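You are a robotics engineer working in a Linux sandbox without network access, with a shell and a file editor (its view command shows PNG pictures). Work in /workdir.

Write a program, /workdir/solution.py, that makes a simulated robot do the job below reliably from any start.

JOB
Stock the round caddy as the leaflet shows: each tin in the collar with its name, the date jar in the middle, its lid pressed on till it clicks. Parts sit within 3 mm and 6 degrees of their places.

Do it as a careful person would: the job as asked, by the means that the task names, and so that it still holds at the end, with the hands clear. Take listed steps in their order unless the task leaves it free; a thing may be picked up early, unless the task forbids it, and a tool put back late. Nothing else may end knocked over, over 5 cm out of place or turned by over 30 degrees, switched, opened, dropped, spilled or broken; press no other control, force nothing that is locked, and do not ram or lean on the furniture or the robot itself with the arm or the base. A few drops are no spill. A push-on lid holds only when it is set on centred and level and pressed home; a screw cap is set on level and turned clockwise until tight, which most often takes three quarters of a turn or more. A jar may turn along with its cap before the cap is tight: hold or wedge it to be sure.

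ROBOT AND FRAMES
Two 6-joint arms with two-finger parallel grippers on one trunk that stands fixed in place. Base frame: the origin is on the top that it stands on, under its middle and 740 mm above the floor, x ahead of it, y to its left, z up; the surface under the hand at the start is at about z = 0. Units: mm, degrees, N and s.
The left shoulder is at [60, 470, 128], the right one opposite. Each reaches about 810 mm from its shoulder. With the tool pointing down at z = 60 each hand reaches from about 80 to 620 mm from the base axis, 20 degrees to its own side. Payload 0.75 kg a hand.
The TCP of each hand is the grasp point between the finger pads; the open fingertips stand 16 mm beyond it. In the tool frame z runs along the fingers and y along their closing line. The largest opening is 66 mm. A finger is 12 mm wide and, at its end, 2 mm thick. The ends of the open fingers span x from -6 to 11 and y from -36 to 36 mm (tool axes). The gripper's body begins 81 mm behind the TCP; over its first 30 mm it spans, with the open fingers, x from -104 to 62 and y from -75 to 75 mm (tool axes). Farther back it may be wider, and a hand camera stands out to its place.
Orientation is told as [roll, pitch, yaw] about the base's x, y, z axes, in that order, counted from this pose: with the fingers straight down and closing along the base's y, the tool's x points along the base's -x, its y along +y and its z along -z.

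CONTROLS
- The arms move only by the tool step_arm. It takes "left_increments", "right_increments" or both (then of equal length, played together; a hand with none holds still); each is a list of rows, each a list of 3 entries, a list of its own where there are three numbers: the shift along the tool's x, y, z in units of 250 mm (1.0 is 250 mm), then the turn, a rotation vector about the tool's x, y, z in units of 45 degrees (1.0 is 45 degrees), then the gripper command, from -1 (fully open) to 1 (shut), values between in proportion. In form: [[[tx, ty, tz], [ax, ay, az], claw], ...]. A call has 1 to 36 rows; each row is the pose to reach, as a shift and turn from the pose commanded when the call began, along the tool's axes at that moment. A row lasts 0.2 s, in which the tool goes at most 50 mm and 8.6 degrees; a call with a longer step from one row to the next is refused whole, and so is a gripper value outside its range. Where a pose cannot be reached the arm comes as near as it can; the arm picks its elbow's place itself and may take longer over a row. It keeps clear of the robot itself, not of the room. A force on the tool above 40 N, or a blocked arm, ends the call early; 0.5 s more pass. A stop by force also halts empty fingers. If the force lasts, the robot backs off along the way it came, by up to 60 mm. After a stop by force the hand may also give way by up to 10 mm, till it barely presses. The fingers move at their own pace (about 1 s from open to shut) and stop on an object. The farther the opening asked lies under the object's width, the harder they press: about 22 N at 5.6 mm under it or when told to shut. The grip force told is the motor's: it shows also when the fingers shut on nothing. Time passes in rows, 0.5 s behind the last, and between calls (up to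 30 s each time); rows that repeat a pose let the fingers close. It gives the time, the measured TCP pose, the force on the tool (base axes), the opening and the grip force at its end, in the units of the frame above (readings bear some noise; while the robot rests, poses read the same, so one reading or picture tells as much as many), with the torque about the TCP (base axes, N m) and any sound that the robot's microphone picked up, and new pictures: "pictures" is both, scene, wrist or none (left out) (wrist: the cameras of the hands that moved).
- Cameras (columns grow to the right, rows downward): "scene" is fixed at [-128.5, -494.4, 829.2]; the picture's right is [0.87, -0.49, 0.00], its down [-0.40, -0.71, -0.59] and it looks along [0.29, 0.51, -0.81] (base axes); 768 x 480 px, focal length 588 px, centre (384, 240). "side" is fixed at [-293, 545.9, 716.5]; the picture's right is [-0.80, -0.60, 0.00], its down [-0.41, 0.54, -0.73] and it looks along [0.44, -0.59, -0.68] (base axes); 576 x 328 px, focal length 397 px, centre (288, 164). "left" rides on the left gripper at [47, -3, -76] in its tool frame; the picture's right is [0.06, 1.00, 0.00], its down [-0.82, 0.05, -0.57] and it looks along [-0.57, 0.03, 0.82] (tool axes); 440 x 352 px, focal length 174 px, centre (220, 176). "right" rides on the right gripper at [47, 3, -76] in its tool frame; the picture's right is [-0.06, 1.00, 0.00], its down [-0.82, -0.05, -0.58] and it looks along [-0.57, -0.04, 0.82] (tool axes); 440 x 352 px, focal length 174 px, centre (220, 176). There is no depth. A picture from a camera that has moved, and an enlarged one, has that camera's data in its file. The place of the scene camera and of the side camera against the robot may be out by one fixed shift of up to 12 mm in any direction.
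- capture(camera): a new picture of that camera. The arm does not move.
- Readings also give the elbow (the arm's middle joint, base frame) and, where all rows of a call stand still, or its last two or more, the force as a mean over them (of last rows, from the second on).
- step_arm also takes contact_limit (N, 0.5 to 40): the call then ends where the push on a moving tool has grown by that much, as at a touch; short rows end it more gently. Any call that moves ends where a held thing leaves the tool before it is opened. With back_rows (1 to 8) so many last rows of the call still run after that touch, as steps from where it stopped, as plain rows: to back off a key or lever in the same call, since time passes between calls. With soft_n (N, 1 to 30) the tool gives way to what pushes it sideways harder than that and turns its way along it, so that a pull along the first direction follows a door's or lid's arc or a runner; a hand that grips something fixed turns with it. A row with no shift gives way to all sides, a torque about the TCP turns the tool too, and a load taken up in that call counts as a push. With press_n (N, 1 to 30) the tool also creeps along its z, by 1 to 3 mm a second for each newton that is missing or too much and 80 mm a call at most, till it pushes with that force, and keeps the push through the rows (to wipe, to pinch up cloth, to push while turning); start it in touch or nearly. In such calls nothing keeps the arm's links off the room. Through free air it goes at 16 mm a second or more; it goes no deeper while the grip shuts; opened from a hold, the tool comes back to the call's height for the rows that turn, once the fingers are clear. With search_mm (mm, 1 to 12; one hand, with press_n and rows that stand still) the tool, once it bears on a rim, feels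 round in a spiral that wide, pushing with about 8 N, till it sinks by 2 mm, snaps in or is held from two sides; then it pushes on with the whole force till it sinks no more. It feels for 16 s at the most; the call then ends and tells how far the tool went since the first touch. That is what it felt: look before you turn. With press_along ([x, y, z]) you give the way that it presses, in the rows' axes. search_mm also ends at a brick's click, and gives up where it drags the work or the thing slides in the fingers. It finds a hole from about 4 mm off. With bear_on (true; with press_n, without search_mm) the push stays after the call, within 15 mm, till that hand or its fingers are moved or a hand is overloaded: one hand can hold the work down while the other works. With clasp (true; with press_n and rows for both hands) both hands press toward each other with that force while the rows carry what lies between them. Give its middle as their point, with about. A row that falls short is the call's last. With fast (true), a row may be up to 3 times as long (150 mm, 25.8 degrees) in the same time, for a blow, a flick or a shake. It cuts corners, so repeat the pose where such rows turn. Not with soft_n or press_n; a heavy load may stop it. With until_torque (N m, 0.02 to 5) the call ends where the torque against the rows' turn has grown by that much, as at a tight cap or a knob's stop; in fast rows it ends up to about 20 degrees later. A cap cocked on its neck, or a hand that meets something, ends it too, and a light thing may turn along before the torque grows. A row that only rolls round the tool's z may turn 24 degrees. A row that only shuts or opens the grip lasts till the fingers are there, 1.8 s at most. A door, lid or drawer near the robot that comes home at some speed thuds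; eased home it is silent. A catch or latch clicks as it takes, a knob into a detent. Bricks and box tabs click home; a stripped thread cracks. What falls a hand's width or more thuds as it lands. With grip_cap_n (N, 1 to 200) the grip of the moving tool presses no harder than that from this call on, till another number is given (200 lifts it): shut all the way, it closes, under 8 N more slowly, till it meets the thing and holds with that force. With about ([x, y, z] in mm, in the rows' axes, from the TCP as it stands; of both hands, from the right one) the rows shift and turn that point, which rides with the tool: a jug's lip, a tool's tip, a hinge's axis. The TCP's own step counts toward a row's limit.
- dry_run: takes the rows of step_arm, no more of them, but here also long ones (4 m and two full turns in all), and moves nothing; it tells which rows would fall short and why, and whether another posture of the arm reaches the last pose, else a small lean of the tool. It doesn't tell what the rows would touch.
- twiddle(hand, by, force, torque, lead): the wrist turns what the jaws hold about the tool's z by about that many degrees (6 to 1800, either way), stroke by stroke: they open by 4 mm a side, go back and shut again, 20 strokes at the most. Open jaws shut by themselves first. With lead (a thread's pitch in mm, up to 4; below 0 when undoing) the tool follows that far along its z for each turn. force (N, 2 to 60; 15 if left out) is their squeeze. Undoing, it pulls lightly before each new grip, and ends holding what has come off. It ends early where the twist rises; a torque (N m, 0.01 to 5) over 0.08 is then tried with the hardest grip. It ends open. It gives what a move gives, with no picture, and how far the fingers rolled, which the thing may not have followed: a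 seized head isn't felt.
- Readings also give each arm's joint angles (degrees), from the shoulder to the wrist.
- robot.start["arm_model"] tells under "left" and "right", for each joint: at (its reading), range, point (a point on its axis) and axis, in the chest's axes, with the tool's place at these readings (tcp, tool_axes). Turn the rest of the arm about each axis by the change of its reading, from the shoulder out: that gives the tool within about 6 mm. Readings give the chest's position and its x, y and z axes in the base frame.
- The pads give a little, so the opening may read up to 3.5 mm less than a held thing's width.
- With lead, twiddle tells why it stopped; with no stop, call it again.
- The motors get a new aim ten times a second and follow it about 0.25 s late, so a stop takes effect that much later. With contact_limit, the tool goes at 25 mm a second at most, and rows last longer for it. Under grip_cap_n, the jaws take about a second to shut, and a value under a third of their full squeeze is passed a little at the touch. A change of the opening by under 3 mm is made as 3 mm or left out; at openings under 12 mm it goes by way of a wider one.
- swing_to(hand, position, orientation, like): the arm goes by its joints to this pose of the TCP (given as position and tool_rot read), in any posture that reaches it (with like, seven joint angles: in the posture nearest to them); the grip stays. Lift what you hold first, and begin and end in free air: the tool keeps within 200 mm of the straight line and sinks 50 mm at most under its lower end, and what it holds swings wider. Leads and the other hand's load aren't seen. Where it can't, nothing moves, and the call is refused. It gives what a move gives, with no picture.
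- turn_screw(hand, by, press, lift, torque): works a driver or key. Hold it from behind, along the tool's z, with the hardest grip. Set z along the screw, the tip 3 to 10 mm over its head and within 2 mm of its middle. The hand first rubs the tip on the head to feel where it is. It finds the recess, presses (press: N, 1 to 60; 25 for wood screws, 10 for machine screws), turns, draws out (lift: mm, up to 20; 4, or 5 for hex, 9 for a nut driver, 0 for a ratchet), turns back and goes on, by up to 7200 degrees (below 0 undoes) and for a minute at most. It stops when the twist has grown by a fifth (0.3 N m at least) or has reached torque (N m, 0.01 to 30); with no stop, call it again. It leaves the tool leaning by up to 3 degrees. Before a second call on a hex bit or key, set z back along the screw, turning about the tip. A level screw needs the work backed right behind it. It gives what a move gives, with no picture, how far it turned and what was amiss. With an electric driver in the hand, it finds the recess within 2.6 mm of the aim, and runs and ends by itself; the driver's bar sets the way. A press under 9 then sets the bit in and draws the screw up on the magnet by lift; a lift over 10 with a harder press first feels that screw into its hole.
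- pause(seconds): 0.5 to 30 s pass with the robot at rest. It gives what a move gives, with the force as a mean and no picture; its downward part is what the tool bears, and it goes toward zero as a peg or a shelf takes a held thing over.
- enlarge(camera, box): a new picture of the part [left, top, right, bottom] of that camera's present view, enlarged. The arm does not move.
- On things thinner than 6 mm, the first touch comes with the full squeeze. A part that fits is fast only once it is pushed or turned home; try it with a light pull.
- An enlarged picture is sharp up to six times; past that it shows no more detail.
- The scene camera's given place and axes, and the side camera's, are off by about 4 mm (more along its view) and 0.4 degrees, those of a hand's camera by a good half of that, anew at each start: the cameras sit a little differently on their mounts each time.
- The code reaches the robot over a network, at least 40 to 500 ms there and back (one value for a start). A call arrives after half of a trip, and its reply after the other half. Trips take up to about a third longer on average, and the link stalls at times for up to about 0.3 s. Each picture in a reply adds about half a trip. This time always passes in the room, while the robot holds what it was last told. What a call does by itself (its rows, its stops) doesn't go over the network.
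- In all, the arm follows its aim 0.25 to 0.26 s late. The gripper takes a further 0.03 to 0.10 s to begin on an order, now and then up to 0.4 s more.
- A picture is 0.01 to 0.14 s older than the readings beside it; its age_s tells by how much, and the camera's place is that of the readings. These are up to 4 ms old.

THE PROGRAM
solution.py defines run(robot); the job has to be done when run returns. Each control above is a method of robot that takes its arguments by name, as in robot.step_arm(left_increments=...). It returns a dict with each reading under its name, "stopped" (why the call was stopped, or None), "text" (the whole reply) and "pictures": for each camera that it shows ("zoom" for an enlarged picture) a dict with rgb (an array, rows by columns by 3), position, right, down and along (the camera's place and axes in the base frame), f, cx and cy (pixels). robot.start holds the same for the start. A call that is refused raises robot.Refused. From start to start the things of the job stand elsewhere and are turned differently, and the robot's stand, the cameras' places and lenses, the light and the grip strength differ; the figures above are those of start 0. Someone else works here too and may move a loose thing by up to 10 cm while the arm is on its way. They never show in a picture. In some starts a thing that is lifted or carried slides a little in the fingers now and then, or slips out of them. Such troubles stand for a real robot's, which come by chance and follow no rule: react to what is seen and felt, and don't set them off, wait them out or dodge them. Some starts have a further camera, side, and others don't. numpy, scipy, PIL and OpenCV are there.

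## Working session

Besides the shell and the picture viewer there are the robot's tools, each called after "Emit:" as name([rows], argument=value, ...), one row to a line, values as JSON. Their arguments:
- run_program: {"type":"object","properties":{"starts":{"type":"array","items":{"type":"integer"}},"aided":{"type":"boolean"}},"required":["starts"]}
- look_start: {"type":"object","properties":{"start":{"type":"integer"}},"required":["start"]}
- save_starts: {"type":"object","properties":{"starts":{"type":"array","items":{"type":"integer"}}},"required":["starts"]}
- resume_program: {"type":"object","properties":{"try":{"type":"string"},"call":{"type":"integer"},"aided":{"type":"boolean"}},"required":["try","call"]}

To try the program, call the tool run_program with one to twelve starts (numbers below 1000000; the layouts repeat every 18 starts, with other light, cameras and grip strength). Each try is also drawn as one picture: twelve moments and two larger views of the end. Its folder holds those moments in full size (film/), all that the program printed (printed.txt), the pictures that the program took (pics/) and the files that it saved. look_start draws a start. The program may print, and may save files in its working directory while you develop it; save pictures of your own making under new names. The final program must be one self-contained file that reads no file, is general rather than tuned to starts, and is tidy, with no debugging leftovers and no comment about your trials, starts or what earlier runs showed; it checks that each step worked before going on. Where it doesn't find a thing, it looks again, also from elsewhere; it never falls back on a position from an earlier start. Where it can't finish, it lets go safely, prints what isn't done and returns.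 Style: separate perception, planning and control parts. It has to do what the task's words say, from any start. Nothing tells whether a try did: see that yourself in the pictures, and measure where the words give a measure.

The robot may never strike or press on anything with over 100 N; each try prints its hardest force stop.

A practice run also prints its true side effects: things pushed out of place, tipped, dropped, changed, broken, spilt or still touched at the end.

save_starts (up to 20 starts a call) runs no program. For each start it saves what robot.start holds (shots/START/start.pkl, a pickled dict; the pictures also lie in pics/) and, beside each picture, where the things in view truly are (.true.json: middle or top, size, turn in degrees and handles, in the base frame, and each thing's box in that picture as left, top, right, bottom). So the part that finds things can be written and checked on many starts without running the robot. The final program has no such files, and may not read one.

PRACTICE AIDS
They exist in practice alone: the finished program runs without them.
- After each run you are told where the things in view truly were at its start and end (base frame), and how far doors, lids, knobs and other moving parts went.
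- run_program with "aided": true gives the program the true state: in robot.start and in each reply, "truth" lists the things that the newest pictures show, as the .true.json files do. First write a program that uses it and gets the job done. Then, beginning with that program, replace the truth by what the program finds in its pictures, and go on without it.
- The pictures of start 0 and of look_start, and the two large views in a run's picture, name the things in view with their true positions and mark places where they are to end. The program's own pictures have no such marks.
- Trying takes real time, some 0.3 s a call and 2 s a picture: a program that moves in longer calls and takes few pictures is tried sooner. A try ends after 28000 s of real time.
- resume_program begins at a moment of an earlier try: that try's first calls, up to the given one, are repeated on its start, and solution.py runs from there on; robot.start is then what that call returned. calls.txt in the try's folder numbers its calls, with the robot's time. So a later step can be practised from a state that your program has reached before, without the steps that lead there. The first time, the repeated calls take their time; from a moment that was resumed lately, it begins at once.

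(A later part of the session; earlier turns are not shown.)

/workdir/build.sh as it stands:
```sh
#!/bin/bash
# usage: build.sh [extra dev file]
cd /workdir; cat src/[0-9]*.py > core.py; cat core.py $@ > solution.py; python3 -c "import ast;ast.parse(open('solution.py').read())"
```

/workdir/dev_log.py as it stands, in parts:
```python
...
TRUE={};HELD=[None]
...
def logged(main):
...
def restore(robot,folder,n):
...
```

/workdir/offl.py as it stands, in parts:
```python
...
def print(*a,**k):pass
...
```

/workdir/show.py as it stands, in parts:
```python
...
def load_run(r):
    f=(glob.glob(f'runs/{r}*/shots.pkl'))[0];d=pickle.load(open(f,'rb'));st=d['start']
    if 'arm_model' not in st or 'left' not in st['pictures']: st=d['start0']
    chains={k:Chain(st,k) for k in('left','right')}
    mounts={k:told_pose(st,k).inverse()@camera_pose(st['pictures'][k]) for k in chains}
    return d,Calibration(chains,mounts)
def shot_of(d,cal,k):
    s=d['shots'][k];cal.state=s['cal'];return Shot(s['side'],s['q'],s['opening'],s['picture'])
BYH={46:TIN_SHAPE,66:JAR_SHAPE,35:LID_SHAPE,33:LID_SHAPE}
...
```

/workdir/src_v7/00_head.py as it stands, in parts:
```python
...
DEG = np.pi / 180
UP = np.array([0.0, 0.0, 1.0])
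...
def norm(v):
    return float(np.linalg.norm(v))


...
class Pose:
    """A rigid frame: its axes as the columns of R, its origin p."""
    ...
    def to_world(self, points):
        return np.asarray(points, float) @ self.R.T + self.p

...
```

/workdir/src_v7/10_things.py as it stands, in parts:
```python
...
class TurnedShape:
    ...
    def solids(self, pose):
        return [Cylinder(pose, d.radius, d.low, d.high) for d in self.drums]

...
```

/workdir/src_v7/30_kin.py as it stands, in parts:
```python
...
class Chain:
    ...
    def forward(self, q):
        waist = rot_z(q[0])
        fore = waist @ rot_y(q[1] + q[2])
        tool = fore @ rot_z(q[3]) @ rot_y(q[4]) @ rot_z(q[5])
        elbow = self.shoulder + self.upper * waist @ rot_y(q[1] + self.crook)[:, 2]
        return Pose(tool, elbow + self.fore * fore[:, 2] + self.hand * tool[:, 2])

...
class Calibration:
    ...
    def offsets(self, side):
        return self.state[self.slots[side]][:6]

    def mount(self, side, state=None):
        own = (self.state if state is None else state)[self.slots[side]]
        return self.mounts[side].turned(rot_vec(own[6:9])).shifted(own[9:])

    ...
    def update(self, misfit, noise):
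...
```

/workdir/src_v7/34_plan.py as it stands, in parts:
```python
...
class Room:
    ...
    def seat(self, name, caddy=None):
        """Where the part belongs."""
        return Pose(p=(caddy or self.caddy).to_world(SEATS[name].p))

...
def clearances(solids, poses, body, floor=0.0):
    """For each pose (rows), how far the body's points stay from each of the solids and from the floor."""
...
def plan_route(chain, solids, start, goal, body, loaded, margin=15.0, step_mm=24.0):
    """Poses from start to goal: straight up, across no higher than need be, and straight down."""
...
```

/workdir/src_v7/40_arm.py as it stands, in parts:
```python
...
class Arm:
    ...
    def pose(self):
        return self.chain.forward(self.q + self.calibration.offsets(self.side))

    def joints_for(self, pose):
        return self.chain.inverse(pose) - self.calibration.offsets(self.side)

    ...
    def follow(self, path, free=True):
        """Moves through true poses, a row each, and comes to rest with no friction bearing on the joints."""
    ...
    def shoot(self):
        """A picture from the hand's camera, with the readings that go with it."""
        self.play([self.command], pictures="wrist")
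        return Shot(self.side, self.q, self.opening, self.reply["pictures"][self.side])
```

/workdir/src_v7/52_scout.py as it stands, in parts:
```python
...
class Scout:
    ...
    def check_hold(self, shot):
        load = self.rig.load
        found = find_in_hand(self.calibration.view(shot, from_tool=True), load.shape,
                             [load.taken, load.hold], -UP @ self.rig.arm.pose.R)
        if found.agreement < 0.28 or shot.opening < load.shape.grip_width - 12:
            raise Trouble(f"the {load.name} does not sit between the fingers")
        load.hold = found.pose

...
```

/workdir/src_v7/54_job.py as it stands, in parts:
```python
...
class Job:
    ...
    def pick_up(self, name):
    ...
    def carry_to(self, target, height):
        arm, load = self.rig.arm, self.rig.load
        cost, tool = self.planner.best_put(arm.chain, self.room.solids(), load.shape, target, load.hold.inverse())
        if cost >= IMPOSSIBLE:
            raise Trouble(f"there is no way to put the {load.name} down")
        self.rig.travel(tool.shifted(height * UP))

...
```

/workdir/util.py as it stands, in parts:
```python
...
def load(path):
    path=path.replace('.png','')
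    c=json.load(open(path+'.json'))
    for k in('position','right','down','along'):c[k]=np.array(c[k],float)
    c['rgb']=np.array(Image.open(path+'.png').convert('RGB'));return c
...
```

```bash
cd /workdir; cat src/52_scout.py; sed -n '/^def find_in_hand/,/^def /p' src/24_parts.py
```

```text
# ======================================================================================
# Control: looking
# ======================================================================================

# Inward bearing (degrees), radius, height and lean of the hand for looking the table over.
SURVEY = [(bearing, radius, 215, 0, 8) for bearing, radius in
          ((62, 420), (40, 440), (15, 400), (12, 290), (45, 300), (76, 290), (78, 175), (38, 175), (-4, 175))]
TABLE_HALF = (360, 600)


class Scout:
    """Takes the pictures that perception needs, and keeps the room's model up to date."""

    def __init__(self, rig):
        self.rig, self.room, self.calibration = rig, rig.room, rig.calibration
        self.searches = Counter()
        self.extra_spins = itertools.cycle((0, 35, -35))
        self.extra_spin = next(self.extra_spins)

    def change_viewpoints(self):
        self.extra_spin = next(self.extra_spins)

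    def look_from(self, stations):
        shots = []
        for values in stations:
            self.rig.travel(self.rig.station(*values, extra_spin=self.extra_spin))
            shots.append(self.rig.arm.shoot())
        return shots

    def views(self, shots):
        return [self.calibration.view(shot) for shot in shots]

    def sides(self):
        """Turns to both arms, beginning with the working one."""
        for side in sorted(SIDES, key=lambda side: side != self.rig.arm.side):
            yield self.rig.use(side)

    # ---- the caddy ----

    def sights_of_table(self):
        """Views of the table, from the fixed cameras first, each with how far (degrees) it may be turned."""
        robot = self.rig.robot
        names = [name for name in ("scene", "side") if name in robot.start["pictures"]]
        yield from ((View(robot.start["pictures"][name]), 0) for name in names)
        yield from ((View(robot.capture(camera=name)["pictures"][name]), 0) for name in names)
        for _ in self.sides():
            yield from ((self.views(self.look_from([station]))[0], 5) for station in SURVEY[:3])

    def locate_caddy(self):
        for view, doubt_deg in self.sights_of_table():
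            fit = find_caddy(view, doubt_deg)
            if fit:
                return self.calibration.reset_caddy(fit.pose)
        raise Trouble("the caddy is nowhere to be seen")

    def caddy_stations(self):
        (bearing, away), aside = self.rig.bearing_of(self.room.caddy.p), 6 * SIDES[self.rig.arm.side]
        return [(bearing, min(away - 70, 500), 190), (bearing - aside, min(away - 30, 515), 170, 0, 0, -50),
                (bearing + aside, min(away - 30, 515), 170, 0, 0, 50), (bearing, min(away - 90, 560), 165, 0, -20),
                (bearing, min(away - 10, 470), 180, 12, 12)]

    def calibrate(self):
        """Looks at the caddy from several postures, which tells where the hand truly is."""
        shots, fits = [], 0
        for station in 2 * self.caddy_stations():
            shots += self.look_from([station])
            view = self.calibration.view(shots[-1])
            doubts = (16, 0, (-3, 0, 3)) if fits else (40, 5, range(-9, 10, 3))
            fit = track_caddy(view, CaddyShape(), self.room.caddy, *doubts)
            if fit:
                self.calibration.learn(shots[-1], view.pose, fit)
                fits += 1
            if len(shots) >= 5 and fits >= 4:
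                return shots
        raise Trouble(f"the {self.rig.arm.side} hand's camera does not make out the caddy")

    def face_caddy(self, views):
        """Settles by the red dot which collar is which."""
        turns = [round(wrap(pose.yaw - self.room.caddy.yaw) / (45 * DEG)) % 8
                 for pose in (face_red_dot(view, self.room.caddy) for view in views) if pose]
        if turns:
            self.calibration.turn_caddy(np.bincount(turns).argmax() * 45 * DEG)
        return bool(turns)

    def check_caddy(self, shot, hiders):
        """The caddy's pose as this shot from close by shows it."""
        view, shape = self.calibration.view(shot), CaddyShape(self.room.seated)
        start = scan([view], shape, [self.room.caddy], level_grid(6, 1.0), 1.0, hiders)[0][1]
        fit = refine([view], shape, start, spread(0.4, 0.6, 3, 1.5), (2.5, 2, 1.5, 1.2, 1), hiders)
        if fit.support < 0.45 or fit.count < 30:
            raise Trouble("the caddy is not where it was")
        self.calibration.loosen_caddy(0.7, 0.2 * DEG)
        self.calibration.learn(shot, view.pose, fit)
        return self.calibration.camera(shot.side, shot.q) @ view.pose.inverse() @ fit.pose

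    def follow_caddy(self):
        """Looks whether the caddy has been moved, and where to."""
        for station in self.caddy_stations():
            shot, = self.look_from([station])
            view = self.calibration.view(shot)
            fit = track_caddy(view, CaddyShape(self.room.seated), self.room.caddy, 110, 0, range(-21, 22, 3))
            if fit:
                if norm(fit.pose.minus(self.room.caddy) * [0, 0, COLLAR_RING, 1, 1, 0]) > 5:
                    self.calibration.reset_caddy(fit.pose)
                    self.calibration.learn(shot, view.pose, fit)
                    self.face_caddy(self.views(self.look_from(self.caddy_stations())))
                return
        raise Trouble("the caddy is nowhere to be seen")

    # ---- the table as a whole ----

    def get_bearings(self):
        """Finds the caddy, the leaflet, the parts and the bare spots, and calibrates both arms on the way."""
        self.locate_caddy()
        room, shots = self.room, []
        for _ in self.sides():
            shots += self.calibrate() + self.look_from(SURVEY)
            self.calibration.learn_fingers(shots[-len(SURVEY):])
        views = self.views(shots)
        if not self.face_caddy(views):
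            raise Trouble("the caddy's red dot is nowhere to be seen")
        room.fixed += filter(None, [find_leaflet(views, room.caddy)])
        room.bare_spots = bare_table(views, room.fixed)
        for side in SIDES:
            own = [view for view, shot in zip(views, shots) if shot.side == side]
            self.calibration.casts[side] = colour_cast(own, room.bare_spots)
        self.note_parts(self.views(shots), WORK_CENTRE, TABLE_HALF)

    # ---- the parts ----

    def note_parts(self, views, centre, half, lost=None):
        """Takes down where the views show loose parts; the lost one may have fallen over, or onto the caddy."""
        room = self.room
        loose = [name for name in LEAFLET_ORDER if name not in room.seated]
        caddy = Cylinder(room.caddy, PLATE_RADIUS, 0, 130)
        sightings = sight_standing(views, centre, half, loose, room.fixed + [caddy], room.parts)
        if lost:
            sightings += filter(None, [self.sight_seated(lost, views, room.seat(lost), LEAST_AGREEMENT[SHAPES[lost]])])
        found = name_parts(sightings, loose, room.parts)
        if lost and not (lost in found and found[lost].is_surely(lost)):
            others = [solid for name in found if name != lost for solid in SHAPES[name].solids(found[name].pose)]
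            sightings += sight_fallen(views, lost, centre, half, room.caddy, room.fixed + room.other_parts() + others)
            found = name_parts(sightings, loose, room.parts)
        room.parts.update({name: stood_up(part.shape, part.pose) for name, part in found.items()})

    def stations_round(self, place):
        bearing, radius = self.rig.bearing_of(place)
        aside = 85 / max(radius, 200) / DEG
        return [(np.clip(bearing + turn, -25, 95), np.clip(radius + out, NEAREST_RADIUS, 500), 205, 0, 8)
                for turn, out in ((0, 20), (-aside, -50), (0, -130), (aside, -50))]

    def search(self, name, last):
        """Looks for a part round its last pose, and over the whole table if there is none or that keeps failing."""
        views = []
        self.searches[name] += 1
        if last and self.searches[name] % 3:
            self.rig.use(nearest_side(self.rig.chains, last.p))
            views += self.views(self.look_from(self.stations_round(last.p)))
            self.note_parts(views, last.p, (200, 200), name)
        if name not in self.room.parts:
            for _ in self.sides():
                views += self.views(self.look_from(SURVEY))
            self.note_parts(views, WORK_CENTRE, TABLE_HALF, name)
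        if name not in self.room.parts:
            raise Trouble(f"the {name} is nowhere to be seen")

    def confirm(self, name, doubt_mm):
        """Sees to it that a loose part is still where it was noted, and takes its place down more exactly."""
        room, view = self.room, self.calibration.view(self.rig.arm.shoot())
        found = sight_again(view, name, room.parts[name], doubt_mm, room.other_parts(name))
        if not found:
            raise Trouble(f"the {name} is not where it was")
        room.parts[name] = stood_up(found.shape, found.pose)

    def check_hold(self, shot):
        load = self.rig.load
        found = find_in_hand(self.calibration.view(shot, from_tool=True), load.shape,
                             [load.taken, load.hold], -UP @ self.rig.arm.pose.R)
        if found.agreement < 0.28 or shot.opening < load.shape.grip_width - 12:
            raise Trouble(f"the {load.name} does not sit between the fingers")
        load.hold = found.pose

    def sight_seated(self, name, views, seat, least=0.33):
        hiders = self.room.other_parts(name, JAR if name == LID else name)
        found = sight(views, SHAPES[name], [seat], 5, hiders, least=least)
        return found if found and found.mismatch(name) < WORST_MISMATCH + 0.5 else None

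    def check_seated(self, name):
        """Sees to it that a part that has just been let go sits in its seat."""
        shape, shot = SHAPES[name], self.rig.arm.shoot()
        seat = self.room.seat(name, self.check_caddy(shot, shape.solids(self.room.seat(name))))
        found = self.sight_seated(name, self.views([shot]), seat)
        if not (found and sits_at(shape, found.pose, seat)):
            raise Trouble(f"the {name} is not seen in its place")

    def shows_seated(self, name, views):
        """Whether these views, or else some more from close by, show a part in its seat."""
        seat = self.room.seat(name)
        if not self.sight_seated(name, views, seat):
            views += self.views(self.look_from(self.stations_round(seat.p)))
        return bool(self.sight_seated(name, views, seat))

    def find_again(self, name):
        """Finds the caddy and a loose part anew."""
        self.follow_caddy()
        self.search(name, self.room.parts.pop(name, None))

    def inspect(self, *lost):
        """Looks the seated tins and the lid over, and searches for those that are missing and for the lost parts."""
        room = self.room
        self.follow_caddy()
        views = self.views(self.look_from(self.caddy_stations()))
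        last = {name: room.parts.pop(name, None) for name in lost}
        for name in LEAFLET_ORDER:
            if name in room.seated - {JAR} and not self.shows_seated(name, views):
                room.seated.remove(name)
                last[name] = room.seat(name)
        for name, pose in last.items():
            self.search(name, pose)
def find_in_hand(view, shape, holds, down):
    """How the shape sits in the fingers, in the tool's frame.

    It likeliest sits as in one of the earlier holds or has slid from there along 'down'; a turn about
    the pads has to show the more clearly the larger it is.
    """
    def fitted(poses, shifts, turn_deg, shift_mm):
        loose = np.array([0.3 * DEG, turn_deg * DEG, 0.3 * DEG, shift_mm, 1, 0.7 * shift_mm])
        return [refine([view], shape, pose, loose, (2, 1.5, 1.2, 1, 0.8))
                for _, pose in scan([view], shape, poses, shifts, 1.0, keep=8)]

    def strangeness(pose, hold):
        shift = hold.to_world(shape.grip_height * UP) - pose.to_world(shape.grip_height * UP)
        turn = angle_between(pose.axis, hold.axis) / DEG
        return 0.012 * min(turn, 2) + 0.002 * turn + 0.004 * norm(np.cross(shift, down)) + 0.001 * norm(shift)

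    def merit(fit):
        sharpness = (fit.support - 0.55) * fit.count / 200
        return evidence([view], shape, fit.pose) + sharpness - min(strangeness(fit.pose, hold) for hold in holds)

    turns = [holds[-1].turned(rot_y(angle * DEG), about=np.zeros(3)) for angle in range(-33, 34, 3)]
    fits = (fitted(holds, np.outer(np.arange(-8, 17), unit(down * [1, 0, 1])), 0.3, 1.2)
            + fitted(turns, level_grid(15, 1.2)[:, [0, 2, 1]], 1.5, 4.0))
    best = max(fits, key=merit)
    return Sighting(shape, best.pose, agreement([view], shape, best.pose))


def bare_table(views, solids):
```

```bash
cd /workdir; cat > dev_g.py <<'E'

def main(robot):
    job=restore(robot,'032_start96',203);JOB[:]=[job];HELD[0]='ghee';rig=job.rig
    job.pick_up('ghee');job.scout.check_hold(rig.arm.shoot())
    def travel(goal):
        path=plan_route(rig.arm.chain,rig.room.solids(),rig.arm.pose,goal,rig.body,True)
        gaps=clearances(rig.room.solids(),path,rig.body).min(1)
        for k,p in enumerate(path):print(k,p.p,'%.1f'%gaps[k],(p@rig.load.hold).p,rig.arm.joints_for(p)/DEG)
        last=0
        for n in CUTS:
            rig.arm.follow(path[last:n]);last=n;s=rig.arm.shoot()
            print('CUT',n,path[n-1].p,rig.arm.pose.p,'expected middle',(rig.arm.pose@rig.load.hold).to_world(23*UP),TRUE['pumpkin seed tin']['centre'])
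    rig.travel=travel
    job.carry_to(job.room.seat('ghee'),28)
CUTS=(13,15,17,19,25)
run=logged(main)
E
./build.sh dev_log.py dev_g.py
```

```text
(no output)
```

Emit:
resume_program(try="032_start96", call=203, aided=true)

```text
start 96: the program ran to its end; ended at 537 s after 21 calls; force stops 0; side effects: caddy ghee is still touched; picture: runs/033_start96/film.png
truly, at the start (base frame, mm): round caddy middle [305.0, 0.0, 16.0], turned -90.0 degrees; walnut tin middle [159.0, -209.0, 28.0], turned -59.0 degrees; sesame tin middle [440.0, 206.0, 31.0], turned 150.0 degrees; coconut tin middle [128.0, 336.0, 23.0], turned -38.0 degrees; cardamom tin middle [236.0, -322.0, 33.0], turned 77.0 degrees; ghee tin middle [222.0, 223.0, 33.0], turned -90.0 degrees; pumpkin seed tin middle [315.0, -185.0, 33.0], turned 11.0 degrees; cashew tin middle [417.0, 335.0, 33.0], turned -116.0 degrees; pistachio tin middle [305.0, 223.0, 33.0], turned -90.0 degrees; date jar middle [443.0, -276.0, 40.0], turned -102.0 degrees; date jar lid middle [328.0, -319.0, 28.0], turned 7.0 degrees; jar board middle [305.0, -265.0, 5.0], turned -90.0 degrees; tin board middle [305.0, 265.0, 5.0], turned -90.0 degrees; leaflet middle [586.0, -29.0, 133.0], turned -88.0 degrees
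truly, at the end (base frame, mm): round caddy middle [305.0, 0.0, 16.0], turned -90.0 degrees; walnut tin middle [159.0, -209.0, 28.0], turned -59.0 degrees; sesame tin middle [441.0, 206.0, 31.0], turned 150.0 degrees; coconut tin middle [128.0, 336.0, 23.0], turned -38.0 degrees; cardamom tin middle [236.0, -322.0, 33.0], turned 77.0 degrees; ghee tin middle [375.0, -25.0, 55.0], turned -75.0 degrees; pumpkin seed tin middle [380.0, 31.0, 43.0], turned 76.0 degrees; cashew tin middle [336.0, 77.0, 43.0], turned -71.0 degrees; pistachio tin middle [273.0, 76.0, 43.0], turned -105.0 degrees; date jar middle [305.0, 1.0, 53.0], turned -134.0 degrees; date jar lid middle [305.0, 1.0, 97.0], turned 37.0 degrees; leaflet middle [586.0, -29.0, 133.0], turned -88.0 degrees; jar board middle [305.0, -265.0, 5.0], turned -90.0 degrees; tin board middle [305.0, 265.0, 5.0], turned -90.0 degrees
```

```bash
cd /workdir; cat runs/033_start96/log.txt | cut -c1-200
```

```text
  plan ghee left 2.1 tilt 10 final from [219.8 225.3  11.1] 0
      MOVED pumpkin seed tin [315.0, -185.0, 33.0] 11.0 0 -> [381.0, 31.0, 43.0] 77.0 0
      MOVED cashew tin [417.0, 335.0, 33.0] -116.0 0 -> [336.0, 77.0, 43.0] -71.0 0
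      MOVED pistachio tin [305.0, 223.0, 33.0] -90.0 0 -> [273.0, 76.0, 43.0] -105.0 0
      MOVED date jar [443.0, -276.0, 40.0] -102.0 20 -> [305.0, 1.0, 53.0] -134.0 0
      MOVED date jar lid [328.0, -319.0, 28.0] 7.0 0 -> [305.0, 1.0, 97.0] 37.0 0
      shot 0 left t=507 [213.3 236.2 121.1] open 65.7 true ([222.0, 223.0, 33.0], -90.0, 0)
        confirmed ghee [221.3 225.2   9.1] 0 0.67 1.3
          straight [218.4 230.3  78.6] err [-0.2 -0.1 -0.2] [0.1 0.2 0. ] F [-0.9, -3.1, -0.1]
      shot 1 left t=511 [218.2 230.2  78.4] open 65.7 true ([222.0, 223.0, 33.0], -90.0, 0)
        confirmed ghee [221.6 224.9   8.8] 0 0.70 1.0
          straight [221.6 224.9  44.8] err [-0.9 -0.6  0.7] [-0.2  0.  -0.1] F [-2.0, -0.2, -0.6]
          straight [222.1 225.   63.5] err [-0.9  0.3 -1. ] [ 0.1  0.1 -0.1] F [0.3, 0.4, -4.3]
      shot 2 left t=519 [220.9 226.3  62.7] open 48.6 true ([222.0, 225.0, 50.0], -90.0, 0)
        in hand 0.63 [ 6.5  0.4 35.6] [-10.2   0. ]
      route 25 220,226,66 281,196,67 347,183,71 403,144,74 439,103,92 422,52,122 391,-8,122 381,-28,96 381,-28,84
0 [220.9 226.3  66.3] 29.9 [221.2 226.8  30.1] [-57.   -8.9 133.9   0.3  44.2   3.1]
1 [240.9 215.8  66.3] 30.0 [241.2 216.3  30.1] [-55.1  -5.3 130.    0.4  44.5   2.5]
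2 [261.  205.4  66.3] 30.0 [261.3 205.9  30.1] [-53.4  -1.8 126.    0.5  45.    1.9]
3 [282.  196.8  67.4] 31.2 [282.2 197.3  31.3] [-51.6   1.4 121.8   0.6  46.    1.3]
4 [304.  192.   68.6] 29.6 [304.2 192.5  32.5] [-49.5   4.2 117.8   0.7  47.1   0.7]
5 [326.5 191.3  69.8] 30.3 [326.7 191.8  33.7] [-47.1   6.7 114.2   0.8  48.1   0.2]
6 [347.9 184.   71. ] 27.7 [348.  184.5  34.9] [-45.6   9.9 109.5   0.9  49.6  -0.4]
7 [367.  171.7  72.2] 23.6 [367.1 172.2  36.1] [-45.   13.5 104.1   1.   51.5  -0.9]
8 [385.2 158.1  73.4] 20.8 [385.4 158.6  37.3] [-44.7  17.2  98.3   1.1  53.5  -1.4]
9 [403.4 144.4  74.6] 20.7 [403.6 144.9  38.5] [-44.4  21.   92.1   1.2  55.9  -2. ]
10 [421.5 130.5  75.8] 21.9 [421.6 131.   39.7] [-44.1  24.9  85.5   1.3  58.5  -2.5]
11 [436.4 113.4  77. ] 22.4 [436.6 113.9  40.8] [-44.4  29.1  78.4   1.3  61.5  -3. ]
12 [439.7 103.1  92.6] 36.7 [439.9 103.5  56.4] [-45.   30.1  73.5   1.4  65.3  -3.2]
13 [442.9  92.6 108.2] 35.4 [443.1  93.   72. ] [-45.6  31.5  68.1   1.4  69.3  -3.4]
14 [434.   71.8 121.4] 24.2 [434.1  72.2  85.2] [-47.8  33.1  62.9   1.5  72.9  -3.9]
15 [422.6  52.2 122.6] 20.4 [422.8  52.6  86.4] [-50.1  34.7  59.8   1.5  74.3  -4.3]
16 [412.2  32.1 122.6] 20.4 [412.5  32.5  86.4] [-52.2  37.   55.9   1.6  76.   -4.8]
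17 [402.1  12.  122.6] 20.4 [402.4  12.3  86.4] [-54.3  39.7  51.1   1.7  78.   -5.3]
18 [391.9  -8.2 122.6] 20.4 [392.2  -7.9  86.4] [-56.3  42.9  45.3   1.8  80.6  -5.7]
19 [381.6 -28.3 122.6] 24.2 [382.2 -28.5  86.4] [-58.3  45.5  40.6   1.8  81.7  -6.2]
20 [381.6 -28.3 109.8] 15.1 [381.8 -28.   73.6] [-58.3  46.6  41.    1.8  81.3  -6.2]
21 [381.6 -28.3  97. ] 13.1 [381.8 -28.   60.8] [-58.3  46.4  43.7   1.8  78.7  -6.2]
22 [381.6 -28.3  89.3] 13.1 [381.8 -28.   53.1] [-58.3  46.5  45.1   1.8  77.3  -6.2]
23 [381.6 -28.3  85.7] 13.1 [381.8 -28.   49.5] [-58.3  46.5  45.7   1.8  76.6  -6.2]
24 [381.6 -28.3  84.1] 13.1 [381.8 -28.   48. ] [-58.3  46.5  46.    1.8  76.3  -6.3]
      shot 3 left t=524 [440.  104.1  91.4] open 48.6 true ([435.0, 105.0, 56.0], -64.0, 0)
CUT 13 [439.7 103.1  92.6] [440.  104.1  91.4] expected middle [440.2 104.5  78.2] [381.0, 31.0, 43.0]
      shot 4 left t=527 [434.2  70.8 122.2] open 48.6 true ([429.0, 72.0, 86.0], -66.0, 0)
CUT 15 [434.   71.8 121.4] [434.2  70.8 122.2] expected middle [434.4  71.2 109. ] [381.0, 31.0, 43.0]
      shot 5 left t=530 [412.9  33.3 125.3] open 48.6 true ([408.0, 35.0, 90.0], -69.0, 0)
CUT 17 [412.2  32.1 122.6] [412.9  33.3 125.3] expected middle [413.1  33.5 112.1] [380.0, 31.0, 43.0]
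      shot 6 left t=533 [392.7  -8.8 124.5] open 48.6 true ([388.0, -7.0, 89.0], -73.0, 1)
CUT 19 [391.9  -8.2 122.6] [392.7  -8.8 124.5] expected middle [393.   -8.5 111.4] [380.0, 31.0, 43.0]
      shot 7 left t=537 [382.2 -29.2  89.8] open 48.6 true ([375.0, -25.0, 55.0], -75.0, 8)
CUT 25 [381.6 -28.3  84.1] [382.2 -29.2  89.8] expected middle [382.5 -29.   76.6] [380.0, 31.0, 43.0]
cpu 1.051498835
```

```bash
cd /workdir; cat t_slide.py; cat > t_slide2.py <<'E'
import re,glob,numpy as np
out=[];n=0
for f in sorted(glob.glob('runs/0[12345]*/log.txt')):
    L=open(f).read().split('\n');first=None;name=None
    for i,l in enumerate(L):
        if l.startswith('== call'):name=l.split(None,3)[3]
        if l.startswith('  plan'):first=None
        m=re.match(r'\s+shot \d+ (\w+) t=\d+ \[(.*?)\] open ([\d.]+) true \(\[(.*?)\], (\S+), (\S+)\)',l)
        if m and i+1<len(L) and 'in hand' in L[i+1]:
            p=np.array(m[2].split(),float);t=np.array(m[4].split(','),float);d=p[2]-t[2]
            if first is None:first=d;n+=1;done=False
            elif d-first>5 and not done:out.append((f[5:-8],name,round(d-first,1),m[6],L[i+1].strip()[:40]));done=True
print(n,'carries')
for o in out:print(o)
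E
python3 t_slide2.py
```

```text
from show import *
import re,os
np.set_printoptions(precision=1)
def things(t):return t['things'] if isinstance(t,dict) else t
for r in sorted(glob.glob('runs/'+sys.argv[1]+'*')):
    if not os.path.exists(r+'/shots.pkl'):continue
    d,cal=load_run(r[5:]);last=None
    for kind,k,h,R,p in d['events']:
        if kind!='hand':continue
        sh=shot_of(d,cal,k);tool=cal.chains[sh.side].forward(sh.q+cal.offsets(sh.side));part=tool@Pose(R,p);mid=part.to_world(h/2*UP)
        T=min((t for t in things(d['shots'][k]['truth']) if t['size'][0]<60 and abs(t['size'][2]-h)<3),key=lambda t:norm(t['centre']-mid),default=None)
        if T is None:continue
        rel=tool.to_local(T['centre']);est=Pose(R,p).to_world(h/2*UP);tl=angle_between(part.axis,UP)/DEG
        now=(k,T['name'],rel,est,T['tilt'],tl)
        if last and last[0]==k-1 and last[1]==T['name'] and (norm(est-last[3])>2 or abs(T['tilt']-tl)>3.5 or abs(rel[2]-last[2][2])>3):
            print(r[5:],k,T['name'],'true moved',rel-last[2],'est moved',est-last[3],'tilt true %d est %.1f'%(T['tilt'],tl),'(before %d %.1f)'%last[4:])
        last=now
954 carries
('018_start24', 'ghee', np.float64(7.5), '1', 'in hand 0.64 [ 8.4  0.1 41.2] [-10.6   0')
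('018_start26', 'date jar lid', np.float64(8.4), '0', 'in hand 0.55 [ 5.3 -0.4 39.9] [2.3 0.2]')
('021_start39', 'cashew', np.float64(6.4), '1', 'in hand 0.64 [ 0.3  0.1 42.6] [-0.4 -0. ')
('021_start45', 'date jar lid', np.float64(8.0), '1', 'in hand 0.52 [-0.3 -0.5 37.2] [-0.1  0. ')
('024_start21', 'searched', np.float64(5.7), '0', 'in hand 0.50 [ 7.1 -0.4 35.7] [-10.2   0')
('026_start54', 'ghee', np.float64(10.1), '1', 'in hand 0.65 [ 0.2  0.2 42.6] [-0.9  0. ')
('026_start57', 'pistachio', np.float64(6.8), '1', 'in hand 0.65 [ 6.5  0.1 41.8] [-10.2   0')
('027_start19', 'searched', np.float64(6.6), '0', 'in hand 0.63 [ 8.5  0.1 42.2] [-10.2   0')
('027_start21', 'searched', np.float64(5.0), '0', 'in hand 0.66 [ 7.2  0.  40.2] [-10.  -0.')
('027_start21', 'ghee', np.float64(17.7), '5', 'in hand 0.44 [27.5  0.1 41.4] [-27.2  -0')
('027_start21', 'searched', np.float64(15.4), '0', 'in hand 0.55 [ 2.9 -0.1 51.4] [-0.4  0. ')
('029_start24', 'searched', np.float64(7.3), '0', 'in hand 0.67 [ 1.9 -0.6 40.2] [-0.6 -0. ')
('029_start38', 'cardamom', np.float64(5.8), '1', 'in hand 0.61 [ 4.8 -0.4 33.5] [-9.9  0. ')
('029_start42', 'searched', np.float64(6.1), '1', 'in hand 0.55 [ 0.4 -0.2 41.9] [-0.2  0.1')
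('029_start42', 'recover', np.float64(16.2), '14', 'in hand 0.50 [-22.4  -0.6  46.1] [38.  -')
('029_start43', 'cashew', np.float64(6.2), '2', 'in hand 0.63 [ 1.6  0.  42.2] [-2.6  0. ')
('029_start43', 'pumpkin seed', np.float64(8.7), '1', 'in hand 0.66 [15.3 -0.3 41.6] [-18.7   0')
('029_start44', 'cashew', np.float64(21.4), '15', 'in hand 0.62 [ 1.3  0.8 53.5] [ 3.1 -0.1')
('031_start92', 'cardamom', np.float64(8.3), '1', 'in hand 0.59 [ 7.8 -0.2 40.3] [-10.3  -0')
('031_start92', 'sesame', np.float64(5.3), '0', 'in hand 0.68 [ 0.1  0.2 52.2] [-1.8  0.1')
('031_start94', 'pumpkin seed', np.float64(15.6), '1', 'in hand 0.68 [ 0.7  0.4 50.8] [-0.2  0.1')
('032_start100', 'ghee', np.float64(6.6), '1', 'in hand 0.57 [14.8  0.1 39.8] [-19.    0')
('032_start95', 'coconut', np.float64(22.9), '2', 'in hand 0.45 [ 1.5  0.1 48.4] [4.4 0. ]')
('032_start96', 'ghee', np.float64(20.9), '26', 'in hand 0.18 [ 6.6  0.2 39.1] [-10.  -0.')
```

```bash
cd /workdir; cat t_hand6.py; cat show.py; cat par.sh; nproc; cat ed.py
```

```text
import pickle,numpy as np
np.set_printoptions(precision=3,suppress=True,linewidth=200)
out=pickle.load(open('v/prof.pkl','rb'));angs=np.arange(-15,16,3)
S={'agree':lambda s:s[:,0],'sumv':lambda s:(s[:,1]-.3*s[:,2])/100,'supp':lambda s:s[:,3],'sums':lambda s:(s[:,3]-.4)*s[:,4]/100,'both':lambda s:(s[:,1]-.3*s[:,2]+(s[:,3]-.4)*s[:,4])/200,'both2':lambda s:(s[:,1]-.45*s[:,2]+(s[:,3]-.55)*s[:,4])/200}
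for h,lo,hi in((46,-50,5),(46,5,50),(66,-50,50),(33,-50,50)):
    print(h,lo,hi)
    for n,f in S.items():
        P=np.array([f(s)-f(s)[5] for hh,t,s in out if hh==h and lo<t<=hi]);b=np.abs(angs[P.argmax(1)])
        far=P[:,np.abs(angs)>=6].max(1)
        print('  %6s n=%d'%(n,len(P)),'argmax>=6: %d'%(b>=6).sum(),'drop@6,9 %.3f %.3f'%(-P[:,[3,7]].mean(),-P[:,[2,8]].mean()),'false gains',np.sort(far)[-3:])
# usage: show.py run shot...   draws recorded fits on shots
from sv import *
import glob
def load_run(r):
    f=(glob.glob(f'runs/{r}*/shots.pkl'))[0];d=pickle.load(open(f,'rb'));st=d['start']
    if 'arm_model' not in st or 'left' not in st['pictures']: st=d['start0']
    chains={k:Chain(st,k) for k in('left','right')}
    mounts={k:told_pose(st,k).inverse()@camera_pose(st['pictures'][k]) for k in chains}
    return d,Calibration(chains,mounts)
def shot_of(d,cal,k):
    s=d['shots'][k];cal.state=s['cal'];return Shot(s['side'],s['q'],s['opening'],s['picture'])
BYH={46:TIN_SHAPE,66:JAR_SHAPE,35:LID_SHAPE,33:LID_SHAPE}
def overlay(d,cal,k,scale=1.0):
    sh=shot_of(d,cal,k);v=cal.view(sh);vt=cal.view(sh,True)
    im=cv2.resize(v.rgb,None,fx=scale,fy=scale,interpolation=cv2.INTER_CUBIC).clip(0,255).astype(np.uint8)
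    for kind,j,name,R,p in d['events']:
        if j!=k:continue
        P=Pose(R,p)
        px={'part':lambda:v.edge_points(BYH[name],P),'hand':lambda:vt.edge_points(BYH[name],P),'caddy':lambda:v.edge_points(CaddyShape(),v.pose@P)}[kind]()[1]
        for q in (px+.5)*scale-.5:cv2.circle(im,(int(round(q[0])),int(round(q[1]))),0 if scale<1.5 else 1,{'part':(0,255,255),'hand':(0,255,0),'caddy':(255,0,255)}[kind],-1)
    cv2.putText(im,str(k),(4,im.shape[0]-6),0,.6,(255,255,0),1)
    return im
if __name__=='__main__':
    d,cal=load_run(sys.argv[1]);ks=[]
    for a in sys.argv[2:]: ks+=list(range(int(a.split(':')[0]),int(a.split(':')[1])+1)) if ':' in a else [int(a)]
    sc=1.0 if len(ks)>4 else 1.5
    sheet([overlay(d,cal,k,sc)[:int(290*sc)] if False else overlay(d,cal,k,sc) for k in ks],min(len(ks),4 if sc==1 else 2),'v/a.png')
export OMP_NUM_THREADS=1 OPENBLAS_NUM_THREADS=1; s=$1; shift; (python3 $s 0 $@ > /tmp/a0 2>&1 & python3 $s 1 $@ > /tmp/a1 2>&1; wait); sort -n /tmp/a0 /tmp/a1
2
def sub(f,a,b):
    s=open(f).read();assert s.count(a)==1,(f,a,s.count(a));open(f,'w').write(s.replace(a,b))
def between(f,a,b,new):
    s=open(f).read();i=s.index(a);j=s.index(b,i) if b else len(s);open(f,'w').write(s[:i]+new+s[j:])
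```

```bash
cd /workdir; cat src/20_view.py
```

```text
# ======================================================================================
# Perception: pictures and edge fitting
# ======================================================================================

def camera_pose(picture):
    u, _, v = np.linalg.svd(np.stack([picture["right"], picture["down"], picture["along"]], 1))
    return Pose(u @ v, picture["position"])


def paint_of(rgb):
    """Colours as logarithms of red to green, green to blue and brightness."""
    r, g, b = np.moveaxis(np.log(rgb + 10), -1, 0)
    return np.stack([r - g, g - b, (r + g + b) / 3], -1)


class View:
    """A picture, where it was taken from, its camera's colour cast, and which of its pixels the fingers cover."""

    def __init__(self, picture, pose=None, cast=0.0):
        self.rgb = np.ascontiguousarray(picture["rgb"], np.uint8)
        self.pose = camera_pose(picture) if pose is None else pose
        self.gain, self.cast = 140 / max(np.percentile(self.rgb[::4, ::4], 75), 40), cast
        self.focal = float(picture["f"])
        self.centre = np.array([picture["cx"], picture["cy"]]) - 0.5
        self.free = np.zeros(self.rgb.shape[:2], np.uint8)
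        self.free[3:-3, 3:-3] = 1

    def cover(self, points):
        """Marks the outline of these points as not showing the room."""
        ahead = self.pose.to_local(points)[:, 2] > 3
        outline = cv2.convexHull(np.round(self.project(points[ahead])).astype(np.int32))
        cv2.fillConvexPoly(self.free, outline, 0)
        cv2.polylines(self.free, [outline], True, 0, max(2, int(0.05 * self.focal)))

    def project(self, points):
        local = self.pose.to_local(points)
        return self.centre + self.focal * local[..., :2] / np.maximum(local[..., 2:], 1.0)

    def pixel_size(self, point):
        return max(self.pose.to_local(point)[2], 1.0) / self.focal

    @staticmethod
    def sample(image, pixels):
        """Interpolated values of an image at an array of pixels; zero outside it."""
        shape, count = pixels.shape[:-1], pixels[..., 0].size
        flat = np.zeros((count // 1024 * 1024 + 1024, 2), np.float32)
        flat[:count] = np.clip(pixels.reshape(-1, 2), -1e4, 1e4)
        values = cv2.remap(image, flat.reshape(-1, 1024, 2), None, cv2.INTER_LINEAR)
        return values.reshape((-1,) + image.shape[2:])[:count].reshape(shape + image.shape[2:])

    def shows(self, points):
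        return self.sample(self.free, self.project(points)) > 0

    def colours(self, points):
        return self.sample(self.rgb, self.project(points)).astype(np.float32)

    def paint(self, rgb):
        return paint_of(rgb * self.gain) - self.cast

    @lru_cache(maxsize=8)
    def channels(self, signed):
        """What edges are sought in: how unlike wood a pixel is, or its brightness and hue."""
        r, g, b = cv2.split(cv2.GaussianBlur(self.rgb.astype(np.float32), (0, 0), 0.6) * np.float32(self.gain))
        if signed:
            return np.dstack([b - 0.55 * r, 0 * r])
        total = r + g + b + 60
        return np.dstack([100 * np.log(total), 500 * (r - g) / total, 350 * (g - b) / total])

    @lru_cache(maxsize=20)
    def edge_field(self, signed, blur):
        """Edge directions as a vector field of at most unit length; unsigned ones at twice their angle."""
        image = self.channels(signed)
        if signed or blur > 1:
            image = cv2.GaussianBlur(image, (0, 0), blur / 2)
        gx, gy = (cv2.Sobel(image, cv2.CV_32F, *d, scale=0.125) for d in ((1, 0), (0, 1)))
        xx, yy, xy = (gx * gx).sum(2), (gy * gy).sum(2), (gx * gy).sum(2)
        if signed:
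            vectors = np.dstack([gx[..., 0], gy[..., 0]]) / np.sqrt(xx + yy + 9)[..., None]
        else:
            vectors = np.dstack([xx - yy, 2 * xy]) / (xx + yy + 6)[..., None]
        return cv2.GaussianBlur(vectors * self.free[..., None], (0, 0), blur * 0.7)

    def edge_points(self, shape, pose, hiders=(), cropped=True):
        """The shape's edge points that can be seen from here: in space, as pixels, and their normals."""
        points, tangents = shape.edges(pose.to_local(self.pose.p))
        points, tangents = pose.to_world(points), tangents @ pose.R.T
        seen = ~hidden(hiders, points, self.pose.p, 1.5)
        if cropped:
            seen &= self.shows(points)
        points, tangents = points[seen], tangents[seen]
        pixels = self.project(points)
        along = unit(self.project(points + 0.1 * tangents) - pixels)
        return points, pixels, np.stack([-along[:, 1], along[:, 0]], 1)


def edge_votes(view, shape, pose, shifts, blur_mm, hiders=(), stride=1):
    """For each shift of the pose: the summed agreement of edges with the shape's, and how many were in view."""
    points, _, normals = view.edge_points(shape, pose, hiders, cropped=False)
    points, normals = points[::stride], normals[::stride]
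    if not shape.signed:
        normals = np.stack([normals[:, 0] ** 2 - normals[:, 1] ** 2, 2 * normals[:, 0] * normals[:, 1]], 1)
    local = (view.pose.to_local(points).astype(np.float32)[None]
             + (shifts @ view.pose.R).astype(np.float32)[:, None])
    pixels = local[..., :2] * (view.focal / np.maximum(local[..., 2:], 1)) + view.centre.astype(np.float32)
    vectors = view.edge_field(shape.signed, float(np.clip(round(2 * blur_mm / view.pixel_size(pose.p)) / 2, 0.5, 5)))
    votes = view.sample(vectors, pixels).reshape(len(shifts), -1) @ normals.ravel().astype(np.float32)
    return votes, view.sample(view.free, pixels).sum(1), len(points)


def scan(views, shape, poses, shifts, blur_mm, hiders=(), keep=1, stride=1):
    """Tries each pose at each shift; gives the best (score, pose) pairs, one for a pose at most."""
    found = []
    for pose in poses:
        parts = [edge_votes(view, shape, pose, shifts, blur_mm, hiders, stride) for view in views]
        votes, seen = sum(p[0] for p in parts), sum(p[1] for p in parts)
        scores = votes / (seen + 0.25 * max(p[2] for p in parts) + 1)
        best = int(np.argmax(scores))
        found.append((float(scores[best]), pose.shifted(shifts[best])))
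    return sorted(found, key=lambda item: -item[0])[:keep]


def nearest_edges(view, signed, pixels, normals, reach):
    """How far along each normal the likeliest edge lies (pixels), and its strength."""
    steps = np.linspace(-reach, reach, 25)
    half = max(0.6, reach / 8)
    probes = pixels[:, None] + steps[None, :, None] * normals[:, None]
    image, across = view.channels(signed), half * normals[:, None]
    slope = (view.sample(image, probes + across) - view.sample(image, probes - across)) / (2 * half)
    slope = slope[..., 0] if signed else np.linalg.norm(slope, axis=2)
    slope *= view.sample(view.free, probes)
    peak = (slope[:, 1:-1] >= slope[:, :-2]) & (slope[:, 1:-1] > slope[:, 2:])
    merit = peak * np.sqrt(np.maximum(slope[:, 1:-1], 0)) * np.exp(-1.2 * (steps[1:-1] / reach) ** 2)
    rows, best = np.arange(len(pixels)), merit.argmax(1) + 1
    before, top, after = (slope[rows, best + k] for k in (-1, 0, 1))
    vertex = np.clip(0.5 * (before - after) / np.minimum(before - 2 * top + after, -1e-6), -0.5, 0.5)
    return steps[best] + vertex * (steps[1] - steps[0]), np.where(merit.max(1) > 0, top, 0)


@dataclass
class Fit:
    pose: Pose
    support: float          # share of the visible edge points that lie on an edge
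    count: int              # number of edge points in view
    covariance: np.ndarray  # of turn and shift about the pose's origin


def refine(views, shape, pose, leeway, reaches_mm, hiders=()):
    """Draws the shape onto the nearest edges; leeway is how far (turn, shift) it may leave the given pose."""
    anchor, prior = pose, np.diag(1 / np.asarray(leeway, float) ** 2)
    hessian, support, count = prior, 0.0, 0
    for reach_mm in reaches_mm:
        rows, gaps, weights, scales = [np.zeros((0, 6))], [np.zeros(0)], [np.zeros(0)], [np.zeros(0)]
        for view in views:
            points, pixels, normals = view.edge_points(shape, pose, hiders)
            if len(points) < 4:
                continue
            reach = max(reach_mm / view.pixel_size(pose.p), 1.6)
            gap, strength = nearest_edges(view, shape.signed, pixels, normals, reach)
            local = view.pose.to_local(points)
            slant = -(normals * local[:, :2]).sum(1) / local[:, 2]
            pull = (np.c_[normals, slant] * view.focal / local[:, 2:]) @ view.pose.R.T
            rows.append(np.c_[np.cross(points - pose.p, pull), pull])
            gaps.append(gap)
            weights.append(strength ** 2 / (strength ** 2 + 6))
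            scales.append(np.full(len(gap), max(0.3 * reach, 0.5)))
        rows, gaps, weights, scales = map(np.concatenate, (rows, gaps, weights, scales))
        step, count = np.zeros(6), len(gaps)
        for _ in range(4):
            trust = weights / (1 + ((gaps - rows @ step) / scales) ** 2)
            hessian = rows.T @ (rows * trust[:, None]) + prior
            step = np.linalg.solve(hessian, rows.T @ (gaps * trust) - prior @ pose.minus(anchor))
        support = float((weights * np.exp(-0.5 * ((gaps - rows @ step) / (1.2 * scales)) ** 2)).sum() / max(count, 1))
        pose = pose.turned(rot_vec(step[:3])).shifted(step[3:])
    return Fit(pose, support, count, np.linalg.inv(hessian))


def spread(tilt_deg, spin_deg, level_mm, height_mm):
    return np.array([tilt_deg * DEG, tilt_deg * DEG, spin_deg * DEG, level_mm, level_mm, height_mm])


def top_view(view, centre, half, step):
    """The level plane through the centre as the view shows it: grid points, their colours, which are seen."""
    ticks = np.arange(-half, half + step / 2, step)
    points = np.asarray(centre, float) + np.stack([*np.meshgrid(ticks, ticks), np.zeros((len(ticks),) * 2)], -1)
    return points, view.colours(points), view.shows(points)


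def peaks(image, count, apart):
    """Rows and columns of the highest local maxima."""
    rows, cols = np.nonzero(image >= cv2.dilate(image, np.ones((2 * apart + 1,) * 2, np.uint8)))
    order = np.argsort(-image[rows, cols])[:count]
    return list(zip(rows[order], cols[order]))
```

```bash
cd /workdir; cat sv.py | head -30; cat > t_hand7.py <<'E'
from show import *
import os,time
np.set_printoptions(precision=1)
def things(t):return t['things'] if isinstance(t,dict) else t
cases=[]
for r in sorted(glob.glob('runs/0[123]*')):
    if not os.path.exists(r+'/shots.pkl') or r[5:8]<'018':continue
    try:d,cal=load_run(r[5:])
    except Exception as e:continue
    if not d['shots'] or not d['shots'][0]['truth']:continue
    ev=[e for e in d['events'] if e[0] in('hand','part')];first=None;k0=-9
    hand={e[1]:e for e in ev if e[0]=='hand'}
    if r[5:8]=='033':hand.update({k:('hand',k)+hand[2][2:] for k in range(3,8)})
    for k in sorted(hand):
        _,_,h,R,p=hand[k]
        sh=shot_of(d,cal,k);tool=cal.chains[sh.side].forward(sh.q+cal.offsets(sh.side));part=tool@Pose(R,p);mid=part.to_world(h/2*UP)
        T=min((t for t in things(d['shots'][k]['truth']) if t['size'][0]<60 and abs(t['size'][2]-h)<3),key=lambda t:norm(t['centre']-mid),default=None)
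        if T is None or norm(T['centre']-mid)>45 or abs(sh.opening+1.5-BYH[h].grip_width)>6:k0=-9;continue
        dz=mid[2]-T['centre'][2]
        if k!=k0+1:first=(Pose(R,p),tool.p[2]-T['centre'][2]-(tool.p[2]-mid[2]));prev=Pose(R,p);k0=k;continue
        k0=k
        truez=T['centre'][2]+first[1]
        slid=(tool@first[0]).to_world(h/2*UP)[2]-truez
        odd=abs(slid)>5 or abs(T['tilt']-(tool@first[0]).lean/DEG)>5
        if odd or k%7==0:cases.append(dict(run=r[5:],k=k,h=h,view=(sh.picture,sh.opening,cal.mount(sh.side),cal.casts[sh.side]),tool=(tool.R,tool.p),holds=[(x.R,x.p) for x in(first[0],prev)],z=truez,tilt=T['tilt'],slid=slid,odd=odd,name=T['name']))
        prev=Pose(R,p)
for c in cases:
    v=c['view'];c['view']=(v[0],v[1],(v[2].R,v[2].p),v[3])
pickle.dump(cases,open('v/holds.pkl','wb'));print(len(cases),sum(c['odd'] for c in cases))
E
./build.sh; time python3 t_hand7.py
```

```text
import pickle,sys,numpy as np,cv2
from core import *
from PIL import Image
np.set_printoptions(precision=2,suppress=True,linewidth=200)
SURVEYS={3:'runs/005_start3',**{s:f'runs/008_start{s}' for s in (18,19,20,22,23,24,28,30,32,33)}}
def load_survey(s):
    d=pickle.load(open(SURVEYS[s]+'/survey.pkl','rb'));st=d['start']
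    chains={k:Chain(st,k) for k in('left','right')}
    mounts={k:told_pose(st,k).inverse()@camera_pose(st['pictures'][k]) for k in chains}
    cal=Calibration(chains,mounts);cal.state,cal.covariance=d['cal']
    views=[]
    for v in d['views']:
        view=View(v['pic'],cal.camera(v['side'],v['q']))
        tool=chains[v['side']].forward(v['q']+cal.offsets(v['side']))
        for sd in(-1,1):view.cover(tool.to_world(finger_points(sd,v['opening'])))
        view.side=v['side'];view.tool=tool;view.truth=v['truth'];views.append(view)
    return d,cal,views
def sheet(ims,cols,out):
    h=max(i.shape[0] for i in ims);w=max(i.shape[1] for i in ims)
    M=np.zeros((h*((len(ims)+cols-1)//cols),w*cols,3),np.uint8)
    for k,i in enumerate(ims):M[k//cols*h:k//cols*h+i.shape[0],k%cols*w:k%cols*w+i.shape[1]]=np.clip(i,0,255)
    Image.fromarray(M).save(out)
if __name__=='__main__':
    d,cal,views=load_survey(int(sys.argv[1]))
    sheet([v.rgb for v in views[5:11]+views[16:22]],4,'v/a.png')
    print(d['start']['truth'])
554 246
real	0m7.738s
user	0m2.406s
sys	0m2.397s
```

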